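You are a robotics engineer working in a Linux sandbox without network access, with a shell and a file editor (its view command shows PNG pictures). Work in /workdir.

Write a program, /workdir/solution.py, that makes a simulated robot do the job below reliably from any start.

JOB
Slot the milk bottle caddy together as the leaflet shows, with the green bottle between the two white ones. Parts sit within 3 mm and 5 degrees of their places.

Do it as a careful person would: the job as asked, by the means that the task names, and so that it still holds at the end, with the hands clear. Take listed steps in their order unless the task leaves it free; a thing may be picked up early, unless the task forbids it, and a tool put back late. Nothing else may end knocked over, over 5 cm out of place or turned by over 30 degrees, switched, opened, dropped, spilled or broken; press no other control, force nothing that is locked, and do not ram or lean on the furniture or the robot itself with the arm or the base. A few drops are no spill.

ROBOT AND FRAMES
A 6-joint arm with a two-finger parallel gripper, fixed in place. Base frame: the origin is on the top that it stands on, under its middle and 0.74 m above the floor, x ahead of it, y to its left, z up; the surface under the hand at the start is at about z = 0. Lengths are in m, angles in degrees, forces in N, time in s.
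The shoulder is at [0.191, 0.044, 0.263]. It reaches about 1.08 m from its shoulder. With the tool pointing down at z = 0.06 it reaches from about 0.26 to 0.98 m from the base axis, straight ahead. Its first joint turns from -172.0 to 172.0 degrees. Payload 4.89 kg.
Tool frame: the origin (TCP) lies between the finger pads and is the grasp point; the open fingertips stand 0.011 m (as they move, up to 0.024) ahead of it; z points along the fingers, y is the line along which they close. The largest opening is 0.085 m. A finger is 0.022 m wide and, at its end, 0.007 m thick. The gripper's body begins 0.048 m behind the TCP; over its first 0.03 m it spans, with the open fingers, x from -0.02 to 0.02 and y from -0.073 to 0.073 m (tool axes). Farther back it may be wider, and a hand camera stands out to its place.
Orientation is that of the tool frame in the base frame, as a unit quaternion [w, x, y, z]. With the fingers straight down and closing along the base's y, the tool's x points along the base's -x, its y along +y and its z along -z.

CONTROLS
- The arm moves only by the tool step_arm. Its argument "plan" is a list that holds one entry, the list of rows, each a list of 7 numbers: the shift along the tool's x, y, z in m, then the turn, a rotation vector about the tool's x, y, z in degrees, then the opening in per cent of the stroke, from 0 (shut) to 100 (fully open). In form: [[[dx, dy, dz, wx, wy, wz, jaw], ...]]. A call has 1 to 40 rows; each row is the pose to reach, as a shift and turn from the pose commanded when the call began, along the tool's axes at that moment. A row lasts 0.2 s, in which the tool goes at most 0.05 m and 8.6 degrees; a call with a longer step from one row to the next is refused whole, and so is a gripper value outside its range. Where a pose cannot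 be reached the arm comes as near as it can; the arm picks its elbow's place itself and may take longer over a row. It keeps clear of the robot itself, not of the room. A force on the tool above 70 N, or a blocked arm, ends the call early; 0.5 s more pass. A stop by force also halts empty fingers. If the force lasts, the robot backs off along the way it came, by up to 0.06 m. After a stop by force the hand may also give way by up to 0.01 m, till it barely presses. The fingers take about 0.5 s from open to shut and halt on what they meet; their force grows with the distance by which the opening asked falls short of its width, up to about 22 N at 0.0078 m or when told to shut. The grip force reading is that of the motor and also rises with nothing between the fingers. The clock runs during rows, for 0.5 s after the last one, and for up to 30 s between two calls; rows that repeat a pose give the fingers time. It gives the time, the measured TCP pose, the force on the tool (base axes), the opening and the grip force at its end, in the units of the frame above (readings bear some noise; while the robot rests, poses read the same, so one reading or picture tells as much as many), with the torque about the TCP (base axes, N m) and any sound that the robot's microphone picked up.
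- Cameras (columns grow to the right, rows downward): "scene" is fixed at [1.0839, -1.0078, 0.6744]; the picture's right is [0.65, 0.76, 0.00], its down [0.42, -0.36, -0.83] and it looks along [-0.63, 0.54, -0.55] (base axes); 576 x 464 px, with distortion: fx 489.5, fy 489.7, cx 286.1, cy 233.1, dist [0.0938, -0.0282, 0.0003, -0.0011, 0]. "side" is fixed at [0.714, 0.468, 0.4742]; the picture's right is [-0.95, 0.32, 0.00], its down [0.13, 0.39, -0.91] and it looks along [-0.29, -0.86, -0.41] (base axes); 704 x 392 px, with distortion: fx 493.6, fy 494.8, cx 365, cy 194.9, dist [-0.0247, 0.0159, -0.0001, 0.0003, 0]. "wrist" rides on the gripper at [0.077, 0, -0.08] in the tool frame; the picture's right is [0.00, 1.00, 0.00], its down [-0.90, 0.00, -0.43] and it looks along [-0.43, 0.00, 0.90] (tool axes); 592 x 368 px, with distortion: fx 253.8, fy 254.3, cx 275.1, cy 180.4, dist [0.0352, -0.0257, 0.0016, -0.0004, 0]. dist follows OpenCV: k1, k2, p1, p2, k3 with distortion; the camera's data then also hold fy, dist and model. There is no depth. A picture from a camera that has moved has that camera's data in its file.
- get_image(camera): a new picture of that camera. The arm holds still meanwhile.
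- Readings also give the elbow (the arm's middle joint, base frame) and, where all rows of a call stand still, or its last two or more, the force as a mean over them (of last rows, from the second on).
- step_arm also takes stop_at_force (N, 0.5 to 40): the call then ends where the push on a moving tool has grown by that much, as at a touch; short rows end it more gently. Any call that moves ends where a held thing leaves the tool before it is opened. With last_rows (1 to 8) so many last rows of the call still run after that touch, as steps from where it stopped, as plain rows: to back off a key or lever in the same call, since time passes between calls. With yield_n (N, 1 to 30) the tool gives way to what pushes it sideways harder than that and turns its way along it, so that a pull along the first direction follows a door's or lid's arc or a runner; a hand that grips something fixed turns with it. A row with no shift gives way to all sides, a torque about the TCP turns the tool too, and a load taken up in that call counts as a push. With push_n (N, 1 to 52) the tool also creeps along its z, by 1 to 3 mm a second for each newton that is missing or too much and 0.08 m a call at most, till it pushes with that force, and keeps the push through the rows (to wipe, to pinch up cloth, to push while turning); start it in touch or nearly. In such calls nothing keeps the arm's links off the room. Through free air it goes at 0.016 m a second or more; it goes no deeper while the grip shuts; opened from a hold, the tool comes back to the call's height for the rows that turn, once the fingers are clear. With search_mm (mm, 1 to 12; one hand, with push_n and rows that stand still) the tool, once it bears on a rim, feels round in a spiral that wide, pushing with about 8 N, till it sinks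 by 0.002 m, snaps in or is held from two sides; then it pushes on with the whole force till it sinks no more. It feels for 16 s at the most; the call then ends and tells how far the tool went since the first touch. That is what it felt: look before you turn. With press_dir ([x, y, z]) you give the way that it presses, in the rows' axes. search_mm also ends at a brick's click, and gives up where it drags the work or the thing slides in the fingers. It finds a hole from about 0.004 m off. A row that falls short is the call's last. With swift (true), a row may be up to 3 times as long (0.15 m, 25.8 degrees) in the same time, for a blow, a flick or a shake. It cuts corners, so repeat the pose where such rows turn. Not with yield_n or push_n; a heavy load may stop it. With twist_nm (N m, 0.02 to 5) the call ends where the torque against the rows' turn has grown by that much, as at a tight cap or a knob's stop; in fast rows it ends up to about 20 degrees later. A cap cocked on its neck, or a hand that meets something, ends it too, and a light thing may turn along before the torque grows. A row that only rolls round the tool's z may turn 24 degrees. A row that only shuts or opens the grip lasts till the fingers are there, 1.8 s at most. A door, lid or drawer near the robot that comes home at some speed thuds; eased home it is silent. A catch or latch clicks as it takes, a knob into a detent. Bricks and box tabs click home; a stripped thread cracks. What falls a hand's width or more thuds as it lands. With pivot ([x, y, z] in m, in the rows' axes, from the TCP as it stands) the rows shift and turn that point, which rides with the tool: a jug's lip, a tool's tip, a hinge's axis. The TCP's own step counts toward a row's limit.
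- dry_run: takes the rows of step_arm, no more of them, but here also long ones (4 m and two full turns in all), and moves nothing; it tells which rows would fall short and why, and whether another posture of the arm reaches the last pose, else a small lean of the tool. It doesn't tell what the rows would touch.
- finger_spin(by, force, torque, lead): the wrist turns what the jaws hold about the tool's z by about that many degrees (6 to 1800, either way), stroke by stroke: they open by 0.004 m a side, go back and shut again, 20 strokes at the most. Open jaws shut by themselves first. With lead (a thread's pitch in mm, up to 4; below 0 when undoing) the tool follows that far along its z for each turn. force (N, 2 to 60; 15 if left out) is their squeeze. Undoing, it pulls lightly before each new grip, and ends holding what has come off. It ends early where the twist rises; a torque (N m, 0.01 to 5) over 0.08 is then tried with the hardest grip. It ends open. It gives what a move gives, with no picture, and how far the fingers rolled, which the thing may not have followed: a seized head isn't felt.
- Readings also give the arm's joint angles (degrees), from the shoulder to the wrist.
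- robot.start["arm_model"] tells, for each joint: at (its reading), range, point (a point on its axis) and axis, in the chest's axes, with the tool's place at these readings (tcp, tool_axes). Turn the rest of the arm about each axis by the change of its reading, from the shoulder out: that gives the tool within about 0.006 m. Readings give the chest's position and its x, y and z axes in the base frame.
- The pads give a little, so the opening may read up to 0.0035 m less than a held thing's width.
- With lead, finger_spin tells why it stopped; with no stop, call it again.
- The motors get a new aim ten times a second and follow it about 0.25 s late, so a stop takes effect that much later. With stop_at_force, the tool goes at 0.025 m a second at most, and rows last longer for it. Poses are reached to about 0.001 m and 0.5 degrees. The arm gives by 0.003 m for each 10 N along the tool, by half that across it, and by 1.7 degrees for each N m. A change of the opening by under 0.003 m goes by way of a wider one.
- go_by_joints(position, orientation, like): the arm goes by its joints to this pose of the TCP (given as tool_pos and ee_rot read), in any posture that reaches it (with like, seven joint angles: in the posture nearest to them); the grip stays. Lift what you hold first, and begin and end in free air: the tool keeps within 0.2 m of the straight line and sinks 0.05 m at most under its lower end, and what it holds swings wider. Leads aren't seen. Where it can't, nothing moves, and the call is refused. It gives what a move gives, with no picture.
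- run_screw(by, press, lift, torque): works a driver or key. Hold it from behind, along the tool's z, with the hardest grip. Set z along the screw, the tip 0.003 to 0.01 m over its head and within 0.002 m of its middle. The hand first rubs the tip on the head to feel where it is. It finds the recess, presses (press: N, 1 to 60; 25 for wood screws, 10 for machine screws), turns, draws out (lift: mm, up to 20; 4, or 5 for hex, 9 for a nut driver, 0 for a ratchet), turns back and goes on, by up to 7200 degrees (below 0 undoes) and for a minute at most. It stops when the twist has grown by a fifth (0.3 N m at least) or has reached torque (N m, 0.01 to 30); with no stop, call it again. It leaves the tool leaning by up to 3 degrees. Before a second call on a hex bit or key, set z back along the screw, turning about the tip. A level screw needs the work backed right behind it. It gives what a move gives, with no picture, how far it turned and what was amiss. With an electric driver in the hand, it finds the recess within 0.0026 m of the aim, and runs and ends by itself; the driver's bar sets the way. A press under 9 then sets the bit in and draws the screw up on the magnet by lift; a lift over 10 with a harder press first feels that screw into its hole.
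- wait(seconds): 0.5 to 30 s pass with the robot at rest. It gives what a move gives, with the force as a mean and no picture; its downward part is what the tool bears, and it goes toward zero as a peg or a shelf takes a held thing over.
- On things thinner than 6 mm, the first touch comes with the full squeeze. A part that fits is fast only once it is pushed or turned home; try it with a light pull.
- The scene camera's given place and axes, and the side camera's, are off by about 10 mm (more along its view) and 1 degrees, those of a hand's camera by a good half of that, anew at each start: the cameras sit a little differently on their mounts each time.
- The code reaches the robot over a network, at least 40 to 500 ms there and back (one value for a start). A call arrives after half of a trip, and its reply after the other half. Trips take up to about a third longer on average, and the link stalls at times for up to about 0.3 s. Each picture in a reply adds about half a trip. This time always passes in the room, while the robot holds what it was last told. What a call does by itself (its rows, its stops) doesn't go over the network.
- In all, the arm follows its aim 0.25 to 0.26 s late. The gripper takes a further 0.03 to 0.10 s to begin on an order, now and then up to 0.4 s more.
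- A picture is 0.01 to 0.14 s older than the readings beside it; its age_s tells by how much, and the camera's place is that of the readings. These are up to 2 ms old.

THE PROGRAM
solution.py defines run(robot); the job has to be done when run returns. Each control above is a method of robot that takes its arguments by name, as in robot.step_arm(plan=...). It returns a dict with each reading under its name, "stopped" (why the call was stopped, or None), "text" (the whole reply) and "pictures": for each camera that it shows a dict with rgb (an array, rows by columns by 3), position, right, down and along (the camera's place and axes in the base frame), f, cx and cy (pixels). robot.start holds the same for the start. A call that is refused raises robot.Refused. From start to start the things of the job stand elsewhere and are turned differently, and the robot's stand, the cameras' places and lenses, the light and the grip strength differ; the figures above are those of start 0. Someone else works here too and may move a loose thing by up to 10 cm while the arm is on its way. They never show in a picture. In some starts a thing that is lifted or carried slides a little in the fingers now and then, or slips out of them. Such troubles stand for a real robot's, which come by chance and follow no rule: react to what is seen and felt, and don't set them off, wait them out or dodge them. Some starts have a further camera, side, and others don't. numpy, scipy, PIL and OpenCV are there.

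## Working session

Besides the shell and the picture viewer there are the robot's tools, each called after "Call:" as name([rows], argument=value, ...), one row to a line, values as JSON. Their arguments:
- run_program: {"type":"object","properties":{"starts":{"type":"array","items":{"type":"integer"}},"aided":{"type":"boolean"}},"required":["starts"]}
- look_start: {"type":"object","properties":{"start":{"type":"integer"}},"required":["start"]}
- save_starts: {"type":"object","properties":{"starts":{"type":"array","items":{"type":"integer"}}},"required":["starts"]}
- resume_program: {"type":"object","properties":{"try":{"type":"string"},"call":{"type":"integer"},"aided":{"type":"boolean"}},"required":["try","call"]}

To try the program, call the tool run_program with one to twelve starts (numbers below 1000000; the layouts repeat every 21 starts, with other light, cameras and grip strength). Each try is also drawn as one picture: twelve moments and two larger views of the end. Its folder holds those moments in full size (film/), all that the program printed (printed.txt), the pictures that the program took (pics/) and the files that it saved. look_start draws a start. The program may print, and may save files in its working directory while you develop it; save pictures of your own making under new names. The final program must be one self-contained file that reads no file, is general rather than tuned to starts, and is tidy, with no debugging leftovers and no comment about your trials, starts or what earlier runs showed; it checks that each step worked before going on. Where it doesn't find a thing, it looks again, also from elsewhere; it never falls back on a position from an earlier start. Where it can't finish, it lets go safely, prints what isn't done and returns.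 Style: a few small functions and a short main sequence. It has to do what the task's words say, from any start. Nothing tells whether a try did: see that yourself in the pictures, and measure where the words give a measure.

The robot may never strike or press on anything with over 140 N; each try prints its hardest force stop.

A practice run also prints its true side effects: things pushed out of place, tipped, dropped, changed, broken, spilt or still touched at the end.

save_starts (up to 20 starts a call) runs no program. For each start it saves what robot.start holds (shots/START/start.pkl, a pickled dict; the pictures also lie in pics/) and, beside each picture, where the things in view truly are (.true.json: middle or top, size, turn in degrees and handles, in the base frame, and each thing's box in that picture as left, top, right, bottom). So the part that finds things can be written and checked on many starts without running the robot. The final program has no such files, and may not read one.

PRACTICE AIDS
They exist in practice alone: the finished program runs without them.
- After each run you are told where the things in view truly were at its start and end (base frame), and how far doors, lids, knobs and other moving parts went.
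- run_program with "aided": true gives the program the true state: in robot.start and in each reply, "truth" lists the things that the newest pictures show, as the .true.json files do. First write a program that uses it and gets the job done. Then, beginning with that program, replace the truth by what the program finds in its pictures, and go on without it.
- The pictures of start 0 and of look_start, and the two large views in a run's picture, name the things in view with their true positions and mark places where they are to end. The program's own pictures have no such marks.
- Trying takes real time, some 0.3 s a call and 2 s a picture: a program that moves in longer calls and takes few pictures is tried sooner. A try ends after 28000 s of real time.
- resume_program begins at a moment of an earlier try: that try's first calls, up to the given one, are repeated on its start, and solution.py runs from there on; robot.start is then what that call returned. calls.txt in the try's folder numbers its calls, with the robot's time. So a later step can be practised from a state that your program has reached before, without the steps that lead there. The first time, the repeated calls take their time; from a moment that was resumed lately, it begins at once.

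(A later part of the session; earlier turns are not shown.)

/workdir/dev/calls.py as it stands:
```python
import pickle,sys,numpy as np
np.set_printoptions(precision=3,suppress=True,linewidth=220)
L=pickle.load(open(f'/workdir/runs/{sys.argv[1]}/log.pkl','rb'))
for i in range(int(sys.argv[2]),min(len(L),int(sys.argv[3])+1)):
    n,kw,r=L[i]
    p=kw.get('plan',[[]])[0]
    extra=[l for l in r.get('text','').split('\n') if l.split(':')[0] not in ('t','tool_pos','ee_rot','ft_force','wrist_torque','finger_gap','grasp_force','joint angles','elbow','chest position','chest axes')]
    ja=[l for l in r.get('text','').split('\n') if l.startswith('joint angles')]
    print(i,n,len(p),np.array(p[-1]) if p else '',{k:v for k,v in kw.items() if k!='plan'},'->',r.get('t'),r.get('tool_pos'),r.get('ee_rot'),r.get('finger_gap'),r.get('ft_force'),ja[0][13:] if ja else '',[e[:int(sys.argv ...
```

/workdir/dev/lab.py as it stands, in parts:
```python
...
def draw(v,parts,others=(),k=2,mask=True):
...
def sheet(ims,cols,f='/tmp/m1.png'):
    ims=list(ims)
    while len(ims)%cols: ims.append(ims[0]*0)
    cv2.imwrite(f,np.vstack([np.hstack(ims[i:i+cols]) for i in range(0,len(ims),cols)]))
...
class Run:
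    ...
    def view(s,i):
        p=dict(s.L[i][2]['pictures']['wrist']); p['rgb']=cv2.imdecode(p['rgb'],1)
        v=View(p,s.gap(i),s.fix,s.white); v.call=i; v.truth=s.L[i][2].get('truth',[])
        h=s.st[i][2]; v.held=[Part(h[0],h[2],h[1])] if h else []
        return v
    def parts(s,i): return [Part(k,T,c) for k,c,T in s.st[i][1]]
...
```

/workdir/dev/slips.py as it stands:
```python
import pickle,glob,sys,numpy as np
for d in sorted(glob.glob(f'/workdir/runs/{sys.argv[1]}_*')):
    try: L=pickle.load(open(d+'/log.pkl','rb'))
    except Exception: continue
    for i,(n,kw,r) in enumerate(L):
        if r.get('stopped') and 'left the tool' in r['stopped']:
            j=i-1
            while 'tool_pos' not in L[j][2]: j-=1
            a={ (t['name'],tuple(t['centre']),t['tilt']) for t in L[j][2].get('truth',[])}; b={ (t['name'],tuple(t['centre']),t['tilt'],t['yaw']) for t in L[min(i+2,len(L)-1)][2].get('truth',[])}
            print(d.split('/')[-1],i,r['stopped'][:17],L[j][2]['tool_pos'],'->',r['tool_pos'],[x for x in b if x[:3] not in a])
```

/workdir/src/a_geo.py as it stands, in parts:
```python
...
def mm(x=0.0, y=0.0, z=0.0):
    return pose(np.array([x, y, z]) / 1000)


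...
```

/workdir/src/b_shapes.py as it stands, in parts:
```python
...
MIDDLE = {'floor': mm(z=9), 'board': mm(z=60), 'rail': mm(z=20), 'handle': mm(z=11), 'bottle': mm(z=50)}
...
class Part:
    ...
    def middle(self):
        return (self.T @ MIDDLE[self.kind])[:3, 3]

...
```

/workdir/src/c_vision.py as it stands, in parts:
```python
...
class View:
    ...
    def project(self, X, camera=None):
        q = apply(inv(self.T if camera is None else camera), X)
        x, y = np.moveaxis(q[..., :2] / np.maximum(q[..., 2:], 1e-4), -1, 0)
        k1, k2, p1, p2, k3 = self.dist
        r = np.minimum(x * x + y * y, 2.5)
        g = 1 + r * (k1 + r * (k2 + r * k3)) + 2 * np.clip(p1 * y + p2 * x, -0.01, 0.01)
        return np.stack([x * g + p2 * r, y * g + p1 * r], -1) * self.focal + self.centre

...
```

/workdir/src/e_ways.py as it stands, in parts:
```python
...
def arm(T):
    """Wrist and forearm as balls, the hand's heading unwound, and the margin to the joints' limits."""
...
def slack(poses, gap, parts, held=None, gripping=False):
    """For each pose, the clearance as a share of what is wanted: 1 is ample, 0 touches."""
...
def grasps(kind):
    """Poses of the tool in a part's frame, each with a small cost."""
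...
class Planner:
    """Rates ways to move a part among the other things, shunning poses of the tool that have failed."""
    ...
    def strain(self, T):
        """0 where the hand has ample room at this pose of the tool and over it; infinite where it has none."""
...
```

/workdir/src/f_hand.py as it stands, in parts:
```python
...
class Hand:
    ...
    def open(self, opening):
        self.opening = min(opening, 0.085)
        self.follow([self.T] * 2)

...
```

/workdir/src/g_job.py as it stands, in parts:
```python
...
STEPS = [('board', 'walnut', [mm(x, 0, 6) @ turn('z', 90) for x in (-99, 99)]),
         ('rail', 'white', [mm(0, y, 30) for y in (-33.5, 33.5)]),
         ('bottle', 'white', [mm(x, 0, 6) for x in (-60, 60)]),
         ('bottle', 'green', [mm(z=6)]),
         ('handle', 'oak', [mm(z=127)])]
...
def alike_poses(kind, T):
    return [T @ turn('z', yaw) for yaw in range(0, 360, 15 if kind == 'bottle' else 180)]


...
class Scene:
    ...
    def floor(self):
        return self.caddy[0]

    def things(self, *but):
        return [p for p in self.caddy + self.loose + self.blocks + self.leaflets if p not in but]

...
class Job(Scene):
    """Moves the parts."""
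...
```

View /workdir/runs/013_start19/film.png

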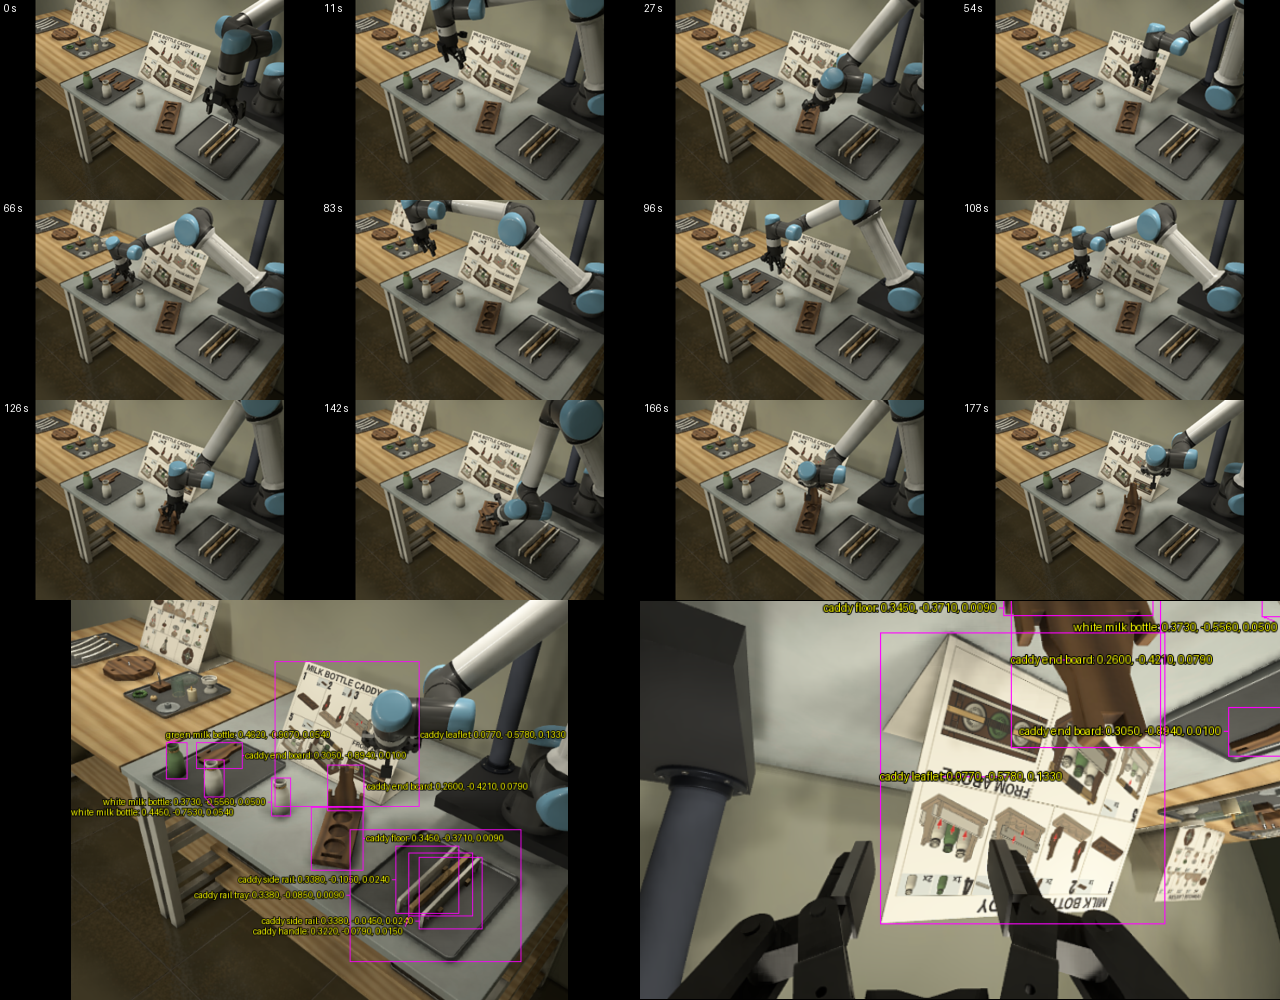

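```bash
cd /workdir && python3 dev/slips.py '01[23]' | cut -c1-260; python3 dev/calls.py 013_start10 257 268 100 | cut -c1-250;  python3 dev/calls.py 013_start15 274 284 100 | cut -c1-250; cat > /tmp/e1.py <<'EOF'
exec(open('/workdir/dev/lab.py').read())
R=Run('013_start19'); P=R.parts(101)
for p in P: print(p.kind,p.middle.round(3))
b=[p for p in P if p.kind=='board' and p.middle[1]<-.8][0]
for c,g in grasps('board'):
    T=b.T@g
    if T[2,2]<-.6:
        print(T[:3,3].round(3),arm(T)[2].round(2),arm(mm(z=40)@T)[2].round(2),[(p.kind,slack([T],.052,[p],gripping=True).round(2)) for p in P if p is not b and slack([T],.052,[p],gripping=True)<min(1,arm(T)[2])])
print([p.boxes for p in P if p.kind=='leaflet'],[p.T for p in P if p.kind=='leaflet'])
EOF
python3 /tmp/e1.py
```

```text
012_start9 220 stopped in row 7: [0.4886, -0.6472, 0.1417] -> [0.3972, -0.5427, 0.2697] [('caddy side rail', (0.454, -0.393, 0.05), 0, 151.0), ('caddy floor', (0.438, -0.422, 0.009), 0, -29.0), ('caddy side rail', (0.422, -0.451, 0.05), 0, 151.0), ('white milk
013_start10 258 stopped in row 9: [0.5086, -0.8597, 0.1393] -> [0.4695, -0.6669, 0.1814] [('caddy leaflet', (0.064, -0.588, 0.133), 0, 93.0), ('green milk bottle', (0.418, -0.724, 0.029), 90, -111.0)]
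013_start15 275 stopped in row 8: [0.4775, -0.832, 0.1405] -> [0.4347, -0.6756, 0.1906] [('caddy leaflet', (0.087, -0.468, 0.133), 0, 94.0), ('green milk bottle', (0.526, -0.766, 0.029), 89, -93.0)]
013_start16 126 stopped in row 1: [0.463, -0.4314, 0.0986] -> [0.4631, -0.4314, 0.0986] []
013_start18 61 stopped in row 4: [0.4833, -0.2966, 0.0449] -> [0.4829, -0.2961, 0.0746] [('caddy end board', (0.442, -0.331, 0.024), 90, -50.0)]
257 step_arm 4 [ 0.015 -0.    -0.026 -0.     0.    -0.     0.   ] {} -> 428.7 [0.5086, -0.8597, 0.1393] [0.183, 0.683, -0.683, 0.184] 0.0347 [0.4, 0.0, -1.2]  [-67.7, 67.6, 0.0, 40.7, 136.5, 100.9, -160.5] ["joints allow a turn about the tool's z of:
258 step_arm 13 [ -0.28    0.071  -0.25  -36.308   0.251  62.28    0.   ] {} -> 431.5 [0.4695, -0.6669, 0.1814] [-0.23, -0.426, 0.866, -0.124] 0.0 [-1.1, -0.3, 0.2]  [-60.1, 44.4, 0.0, 76.4, 134.5, 117.3, -115.8] ["joints allow a turn about the tool'
259 step_arm 2 [-0.     0.    -0.    -0.    -0.     0.    55.294] {} -> 433.1 [0.4693, -0.6669, 0.1799] [-0.23, -0.426, 0.866, -0.124] 0.047 [0.1, 0.3, -0.2]  [-60.1, 44.5, 0.0, 76.3, 134.5, 117.3, -115.8] ['mean force: [-0.25, 0.18, 0.39]', "joints 
260 step_arm 6 [ 0.023 -0.001 -0.039 -0.    -0.     0.    55.294] {} -> 435.2 [0.4685, -0.6677, 0.2243] [-0.23, -0.426, 0.866, -0.124] 0.047 [-0.2, 0.3, -0.2]  [-60.2, 41.5, 0.0, 74.4, 129.6, 117.3, -115.9] ["joints allow a turn about the tool's z of
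261 step_arm 5 [ 0.001 -0.128 -0.006  4.204 -0.372 -9.265 55.294] {} -> 437.1 [0.5734, -0.7422, 0.2317] [-0.222, -0.503, 0.824, -0.133] 0.047 [0.4, -0.3, -0.6]  [-57.1, 58.2, 0.0, 42.5, 116.6, 115.8, -123.6] ["joints allow a turn about the tool's z o
262 get_image 0  {'camera': 'wrist'} -> None None None None None  
263 step_arm 2 [-0.     0.    -0.     0.    -0.     0.    64.706] {} -> 443.5 [0.5731, -0.7422, 0.2317] [-0.222, -0.503, 0.824, -0.134] 0.0555 [-0.1, -0.8, 0.2]  [-57.2, 58.0, 0.0, 42.9, 117.0, 115.7, -123.7] ['mean force: [0.12, -0.02, -0.02]', "joi
264 step_arm 4 [ 0.015  0.    -0.026  0.     0.    -0.    64.706] {} -> 445.1 [0.5732, -0.7421, 0.2635] [-0.221, -0.504, 0.824, -0.134] 0.0555 [0.0, 0.1, 0.1]  [-57.2, 57.0, 0.0, 40.2, 113.3, 115.7, -123.7] ["joints allow a turn about the tool's z of
265 step_arm 2 [-0.012  0.024  0.029  4.989 -0.015 -8.571 64.706] {} -> 446.6 [0.5485, -0.7352, 0.2327] [-0.21, -0.573, 0.778, -0.153] 0.0555 [0.5, -0.1, -0.9]  [-59.2, 51.9, 0.0, 55.9, 128.8, 112.0, -136.1] ["joints allow a turn about the tool's z o
266 get_image 0  {'camera': 'wrist'} -> None None None None None  
267 step_arm 2 [-0.     0.     0.     0.     0.    -0.    74.706] {} -> 454.2 [0.5485, -0.7351, 0.2324] [-0.21, -0.573, 0.778, -0.153] 0.0636 [-0.2, 0.6, -0.3]  [-59.2, 51.9, 0.0, 55.9, 128.9, 112.0, -136.1] ['mean force: [0.11, 0.14, -0.13]', "joint
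268 step_arm 4 [ 0.015  0.    -0.026  0.     0.     0.    74.706] {} -> 455.8 [0.549, -0.7355, 0.2626] [-0.21, -0.573, 0.778, -0.153] 0.0636 [0.2, -0.2, 0.3]  [-59.2, 50.6, 0.0, 53.7, 125.3, 112.0, -136.1] ["joints allow a turn about the tool's z of:
274 step_arm 4 [ 0.008 -0.    -0.029  0.     0.    -0.     0.   ] {} -> 361.1 [0.4775, -0.832, 0.1405] [0.09, 0.701, -0.701, 0.094] 0.0334 [-0.2, -0.3, -1.9]  [-70.4, 65.4, 0.0, 37.9, 117.5, 94.7, -161.0] ["joints allow a turn about the tool's z of: 
275 step_arm 17 [-0.409  0.125 -0.256  0.    -0.     0.     0.   ] {} -> 363.8 [0.4347, -0.6756, 0.1906] [0.091, 0.701, -0.7, 0.098] 0.0003 [-0.7, -0.6, -0.3]  [-69.4, 38.9, 0.0, 81.0, 134.5, 94.8, -160.1] ["joints allow a turn about the tool's z of:
276 step_arm 2 [-0.    -0.     0.     0.     0.     0.    55.294] {} -> 365.1 [0.435, -0.6757, 0.1896] [-0.091, -0.701, 0.701, -0.098] 0.0467 [-0.1, 0.1, 0.6]  [-69.4, 38.9, 0.0, 81.0, 134.6, 94.8, -160.1] ['mean force: [0.03, -0.08, 0.11]', "joints 
277 step_arm 6 [ 0.012 -0.    -0.043 -0.     0.    -0.    55.294] {} -> 366.9 [0.435, -0.6764, 0.2349] [-0.091, -0.701, 0.701, -0.097] 0.0467 [-0.4, -0.8, 0.7]  [-69.4, 36.2, 0.0, 78.4, 129.2, 94.8, -160.1] ["joints allow a turn about the tool's z of
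278 step_arm 8 [  0.033  -0.106   0.012 -10.894  14.619  25.108  55.294] {} -> 369.2 [0.5407, -0.7123, 0.2333] [-0.22, -0.505, 0.823, -0.136] 0.0467 [-0.2, 0.6, 0.6]  [-58.0, 50.3, 0.0, 57.5, 124.5, 115.4, -124.8] ["joints allow a turn about the tool
279 get_image 0  {'camera': 'wrist'} -> None None None None None  
280 step_arm 3 [ 0.003 -0.036  0.003 -7.681 -0.045 13.161 55.294] {} -> 370.6 [0.5705, -0.7316, 0.2328] [-0.236, -0.39, 0.884, -0.106] 0.0467 [0.8, -0.4, 0.4]  [-56.2, 61.4, 0.0, 34.3, 103.7, 119.0, -105.8] ["joints allow a turn about the tool's z of
281 get_image 0  {'camera': 'wrist'} -> None None None None None  
282 step_arm 2 [ 0.     0.    -0.     0.     0.     0.    64.353] {} -> 378.5 [0.5705, -0.7315, 0.2325] [-0.236, -0.39, 0.884, -0.107] 0.0547 [0.4, -0.5, 0.7]  [-56.2, 61.3, 0.0, 34.5, 103.9, 119.0, -105.9] ['mean force: [0.15, 0.23, -0.02]', "joints
283 step_arm 4 [ 0.015 -0.    -0.026 -0.    -0.    -0.    64.353] {} -> 379.9 [0.5716, -0.7319, 0.2626] [-0.236, -0.39, 0.884, -0.107] 0.0547 [-0.1, 0.0, -0.1]  [-56.1, 61.1, 0.0, 30.4, 99.6, 119.0, -105.9] ["joints allow a turn about the tool's z of
284 step_arm 2 [-0.014  0.012  0.026  2.307 -0.078 -4.647 64.353] {} -> 380.9 [0.5601, -0.7234, 0.2324] [-0.233, -0.429, 0.865, -0.114] 0.0547 [-0.7, 0.2, 1.2]  [-56.6, 56.9, 0.0, 43.7, 111.3, 118.2, -112.1] ["joints allow a turn about the tool's z o
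floor [ 0.34 -0.37  0.01]
board [ 0.26 -0.42  0.07]
board [ 0.32 -0.89  0.01]
rail [ 0.34 -0.11  0.02]
rail [ 0.34 -0.04  0.02]
bottle [ 0.44 -0.75  0.05]
bottle [ 0.37 -0.56  0.05]
bottle [ 0.46 -0.91  0.05]
handle [ 0.32 -0.08  0.01]Traceback (most recent call last):
  File "/tmp/e1.py", line 3, in <module>
    for p in P: print(p.kind,p.middle.round(3))
                             ^^^^^^^^
  File "/workdir/src/b_shapes.py", line 127, in middle
    return (self.T @ MIDDLE[self.kind])[:3, 3]
                     ~~~~~~^^^^^^^^^^^
KeyError: 'blocks'
```

```bash
cd /workdir && sed -i 's/^for p in P: print(p.kind,p.middle.round(3))//' /tmp/e1.py && cat >> /tmp/e1.py <<'EOF'
class RR: start={'ee_rot':[0,0,1,0],'tool_pos':[.4,-.4,.3],'finger_gap':.085}
j=Job(RR); j.caddy=[p for p in P if p.kind=='floor' or (p.kind=='board' and p is not b)]; j.leaflets=[p for p in P if p.kind=='leaflet']; j.blocks=[p for p in P if p.kind=='blocks']
j.loose=[p for p in P if p not in j.caddy+j.leaflets+j.blocks]
pl=Planner(b,j.things(b),[])
for S in STEPS[0][2]:
  for U in alike_poses('board',S):
    print([round(pl.strain(j.floor.T@U@g),2) for c,g in grasps('board')])
print([round(pl.strain(b.T@g),2) for c,g in grasps('board')])
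EOF
python3 /tmp/e1.py; grep plan runs/013_start19/trace.txt
```

```text
[ 0.26 -0.9   0.03] 0.1 0.01 []
[ 0.27 -0.9   0.03] -1.22 -1.29 []
[ 0.26 -0.9   0.03] 0.72 0.64 [('leaflet', array([-0.6]))]
[ 0.25 -0.9   0.03] 0.78 0.86 [('leaflet', array([-0.79]))]
[ 0.28 -0.9   0.03] -2.49 -2.49 []
[array([[0.  , 0.  , 0.17, 0.21, 0.  , 0.17, 0.  ]])] [array([[-0.01, -0.87, -0.5 ,  0.18],
       [ 1.  , -0.01, -0.01, -0.58],
       [ 0.  , -0.5 ,  0.87,  0.  ],
       [ 0.  ,  0.  ,  0.  ,  1.  ]])]
[inf, inf, inf, np.float64(0.95), 0.0, inf, inf, inf, inf, 0.0, 0.0, inf]
[inf, inf, inf, 0.0, 0.0, inf, inf, inf, inf, np.float64(0.95), 0.0, inf]
[inf, inf, inf, 0.0, 0.0, inf, inf, inf, inf, 0.0, 0.0, inf]
[inf, inf, inf, 0.0, 0.0, inf, inf, inf, inf, 0.0, 0.0, inf]
[inf, inf, inf, inf, inf, inf, inf, inf, inf, inf, inf, inf]
[25 38] plan -> board cost 2.13 g[1] stage True
[25 38] plan -> board cost 2.13 g[1] stage True
[25 38] plan -> board cost 2.13 g[1] stage True
[44 87] plan -> board cost 2.09 g[0] stage True
[74 135] plan -> board cost 1.09 g[3] stage False
[101 174] plan -> board cost inf g[0] stage False
[101 174] plan -> board cost inf g[0] stage False
```

```bash
cd /workdir && python3 - <<'EOF'
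exec(open('/workdir/dev/lab.py').read())
R=Run('012_start9'); ids=[i for i in range(222,246) if R.L[i][0]=='get_image']; print(ids)
for f in R.fits:
    if f[0]>222: print(f[0],f[1][0][0],(f[7]@f[1][0][2]@MIDDLE['bottle'])[:3,3].round(3),round((f[7]@f[1][0][2])[2,2],1),f[2],round(f[8],2)) if f[8]>.2 else 0
sheet([draw(R.view(i),[],k=.9,mask=False) for i in ids[:9]],3)
EOF
```

```text
[224, 226, 228, 231, 233, 235, 237, 239, 241, 243, 245]
228 bottle [ 0.49 -0.73  0.06] 1.0 [226, 228, 224] 0.41
228 bottle [ 0.49 -0.73  0.06] 1.0 [226, 228, 224] 0.39
245 bottle [ 0.49 -0.73  0.05] 1.0 [233, 231, 235] 0.41
245 bottle [ 0.21 -0.44  0.06] 1.0 [241, 235, 239] 0.25
245 bottle [ 0.2  -0.46  0.05] 1.0 [241, 235, 239] 0.24
245 bottle [ 0.49 -0.73  0.06] 1.0 [233, 235, 231] 0.43
245 bottle [ 0.21 -0.42  0.07] 1.0 [241, 239, 235] 0.22
245 bottle [ 0.24 -0.54  0.07] 1.0 [235, 239, 231] 0.2
245 bottle [ 0.24 -0.55  0.02] -0.1 [239, 241, 235] 0.3
245 bottle [ 0.2  -0.54  0.03] -0.0 [235, 239, 241] 0.24
245 bottle [ 0.2  -0.56  0.03] 0.0 [231, 235, 241] 0.24
245 bottle [ 0.17 -0.56  0.03] 0.0 [231, 233, 235] 0.27
245 bottle [ 0.24 -0.55  0.03] 0.0 [239, 241, 235] 0.24
245 bottle [ 0.22 -0.28  0.04] -0.0 [241, 239, 235] 0.33
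245 bottle [ 0.22 -0.25  0.04] -0.0 [241, 231, 233] 0.41
245 bottle [ 0.19 -0.53  0.04] 0.0 [241, 239, 235] 0.25
245 bottle [ 0.18 -0.55  0.05] 0.0 [235, 231, 241] 0.29
245 bottle [ 0.2  -0.56  0.05] 0.0 [235, 231, 239] 0.24
```

View /tmp/m1.png

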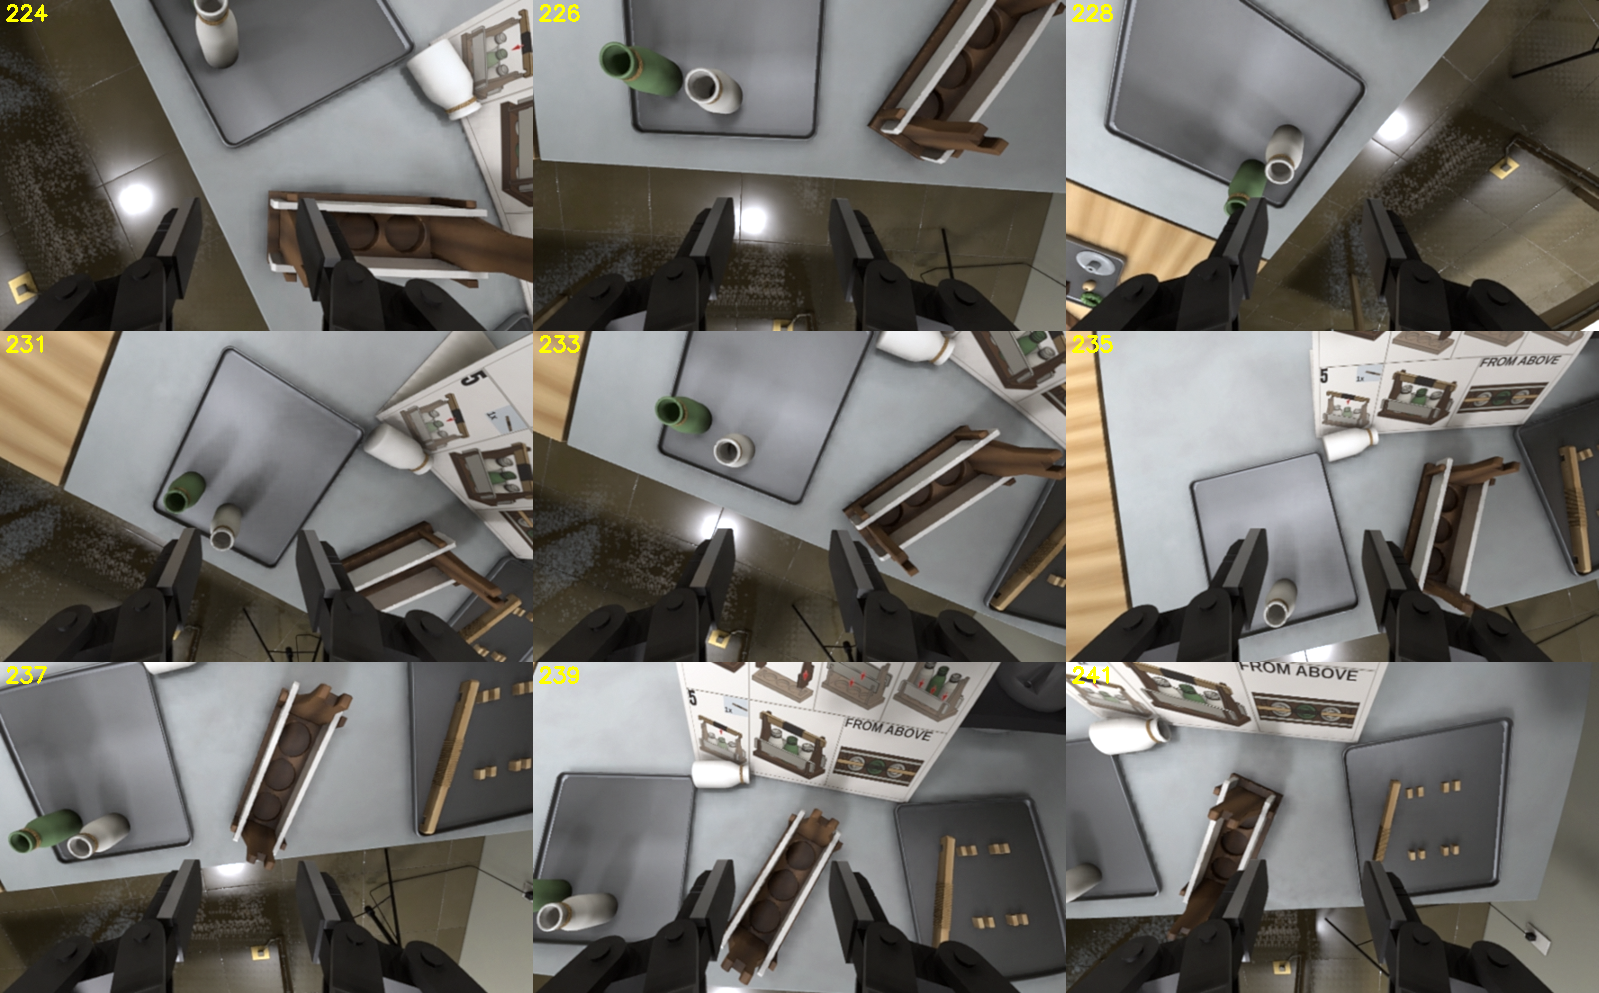

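```bash
cd /workdir && python3 - <<'EOF'
exec(open('/workdir/dev/lab.py').read())
R=Run('012_start9'); ims=[]
F=[f for f in R.fits if f[0]==245 and round(f[8],2) in (.3,.41) and abs((f[7]@f[1][0][2])[2,2])<.5]
for f in F:
    p=Part('bottle',f[7]@f[1][0][2],'white')
    for i in ([224]+f[2] if f[8]<.35 else f[2]+[239]):
        v=R.view(i); k=4; im=draw(v,[p],k=k); u=(v.project(p.middle[None])[0]*k).astype(int)
        im=cv2.copyMakeBorder(im,200,200,200,200,0); u=np.clip(u,0,[592*k,368*k]); ims.append(im[u[1]:u[1]+400,u[0]:u[0]+400])
sheet(ims,4)
EOF
```

```text
(no output)
```

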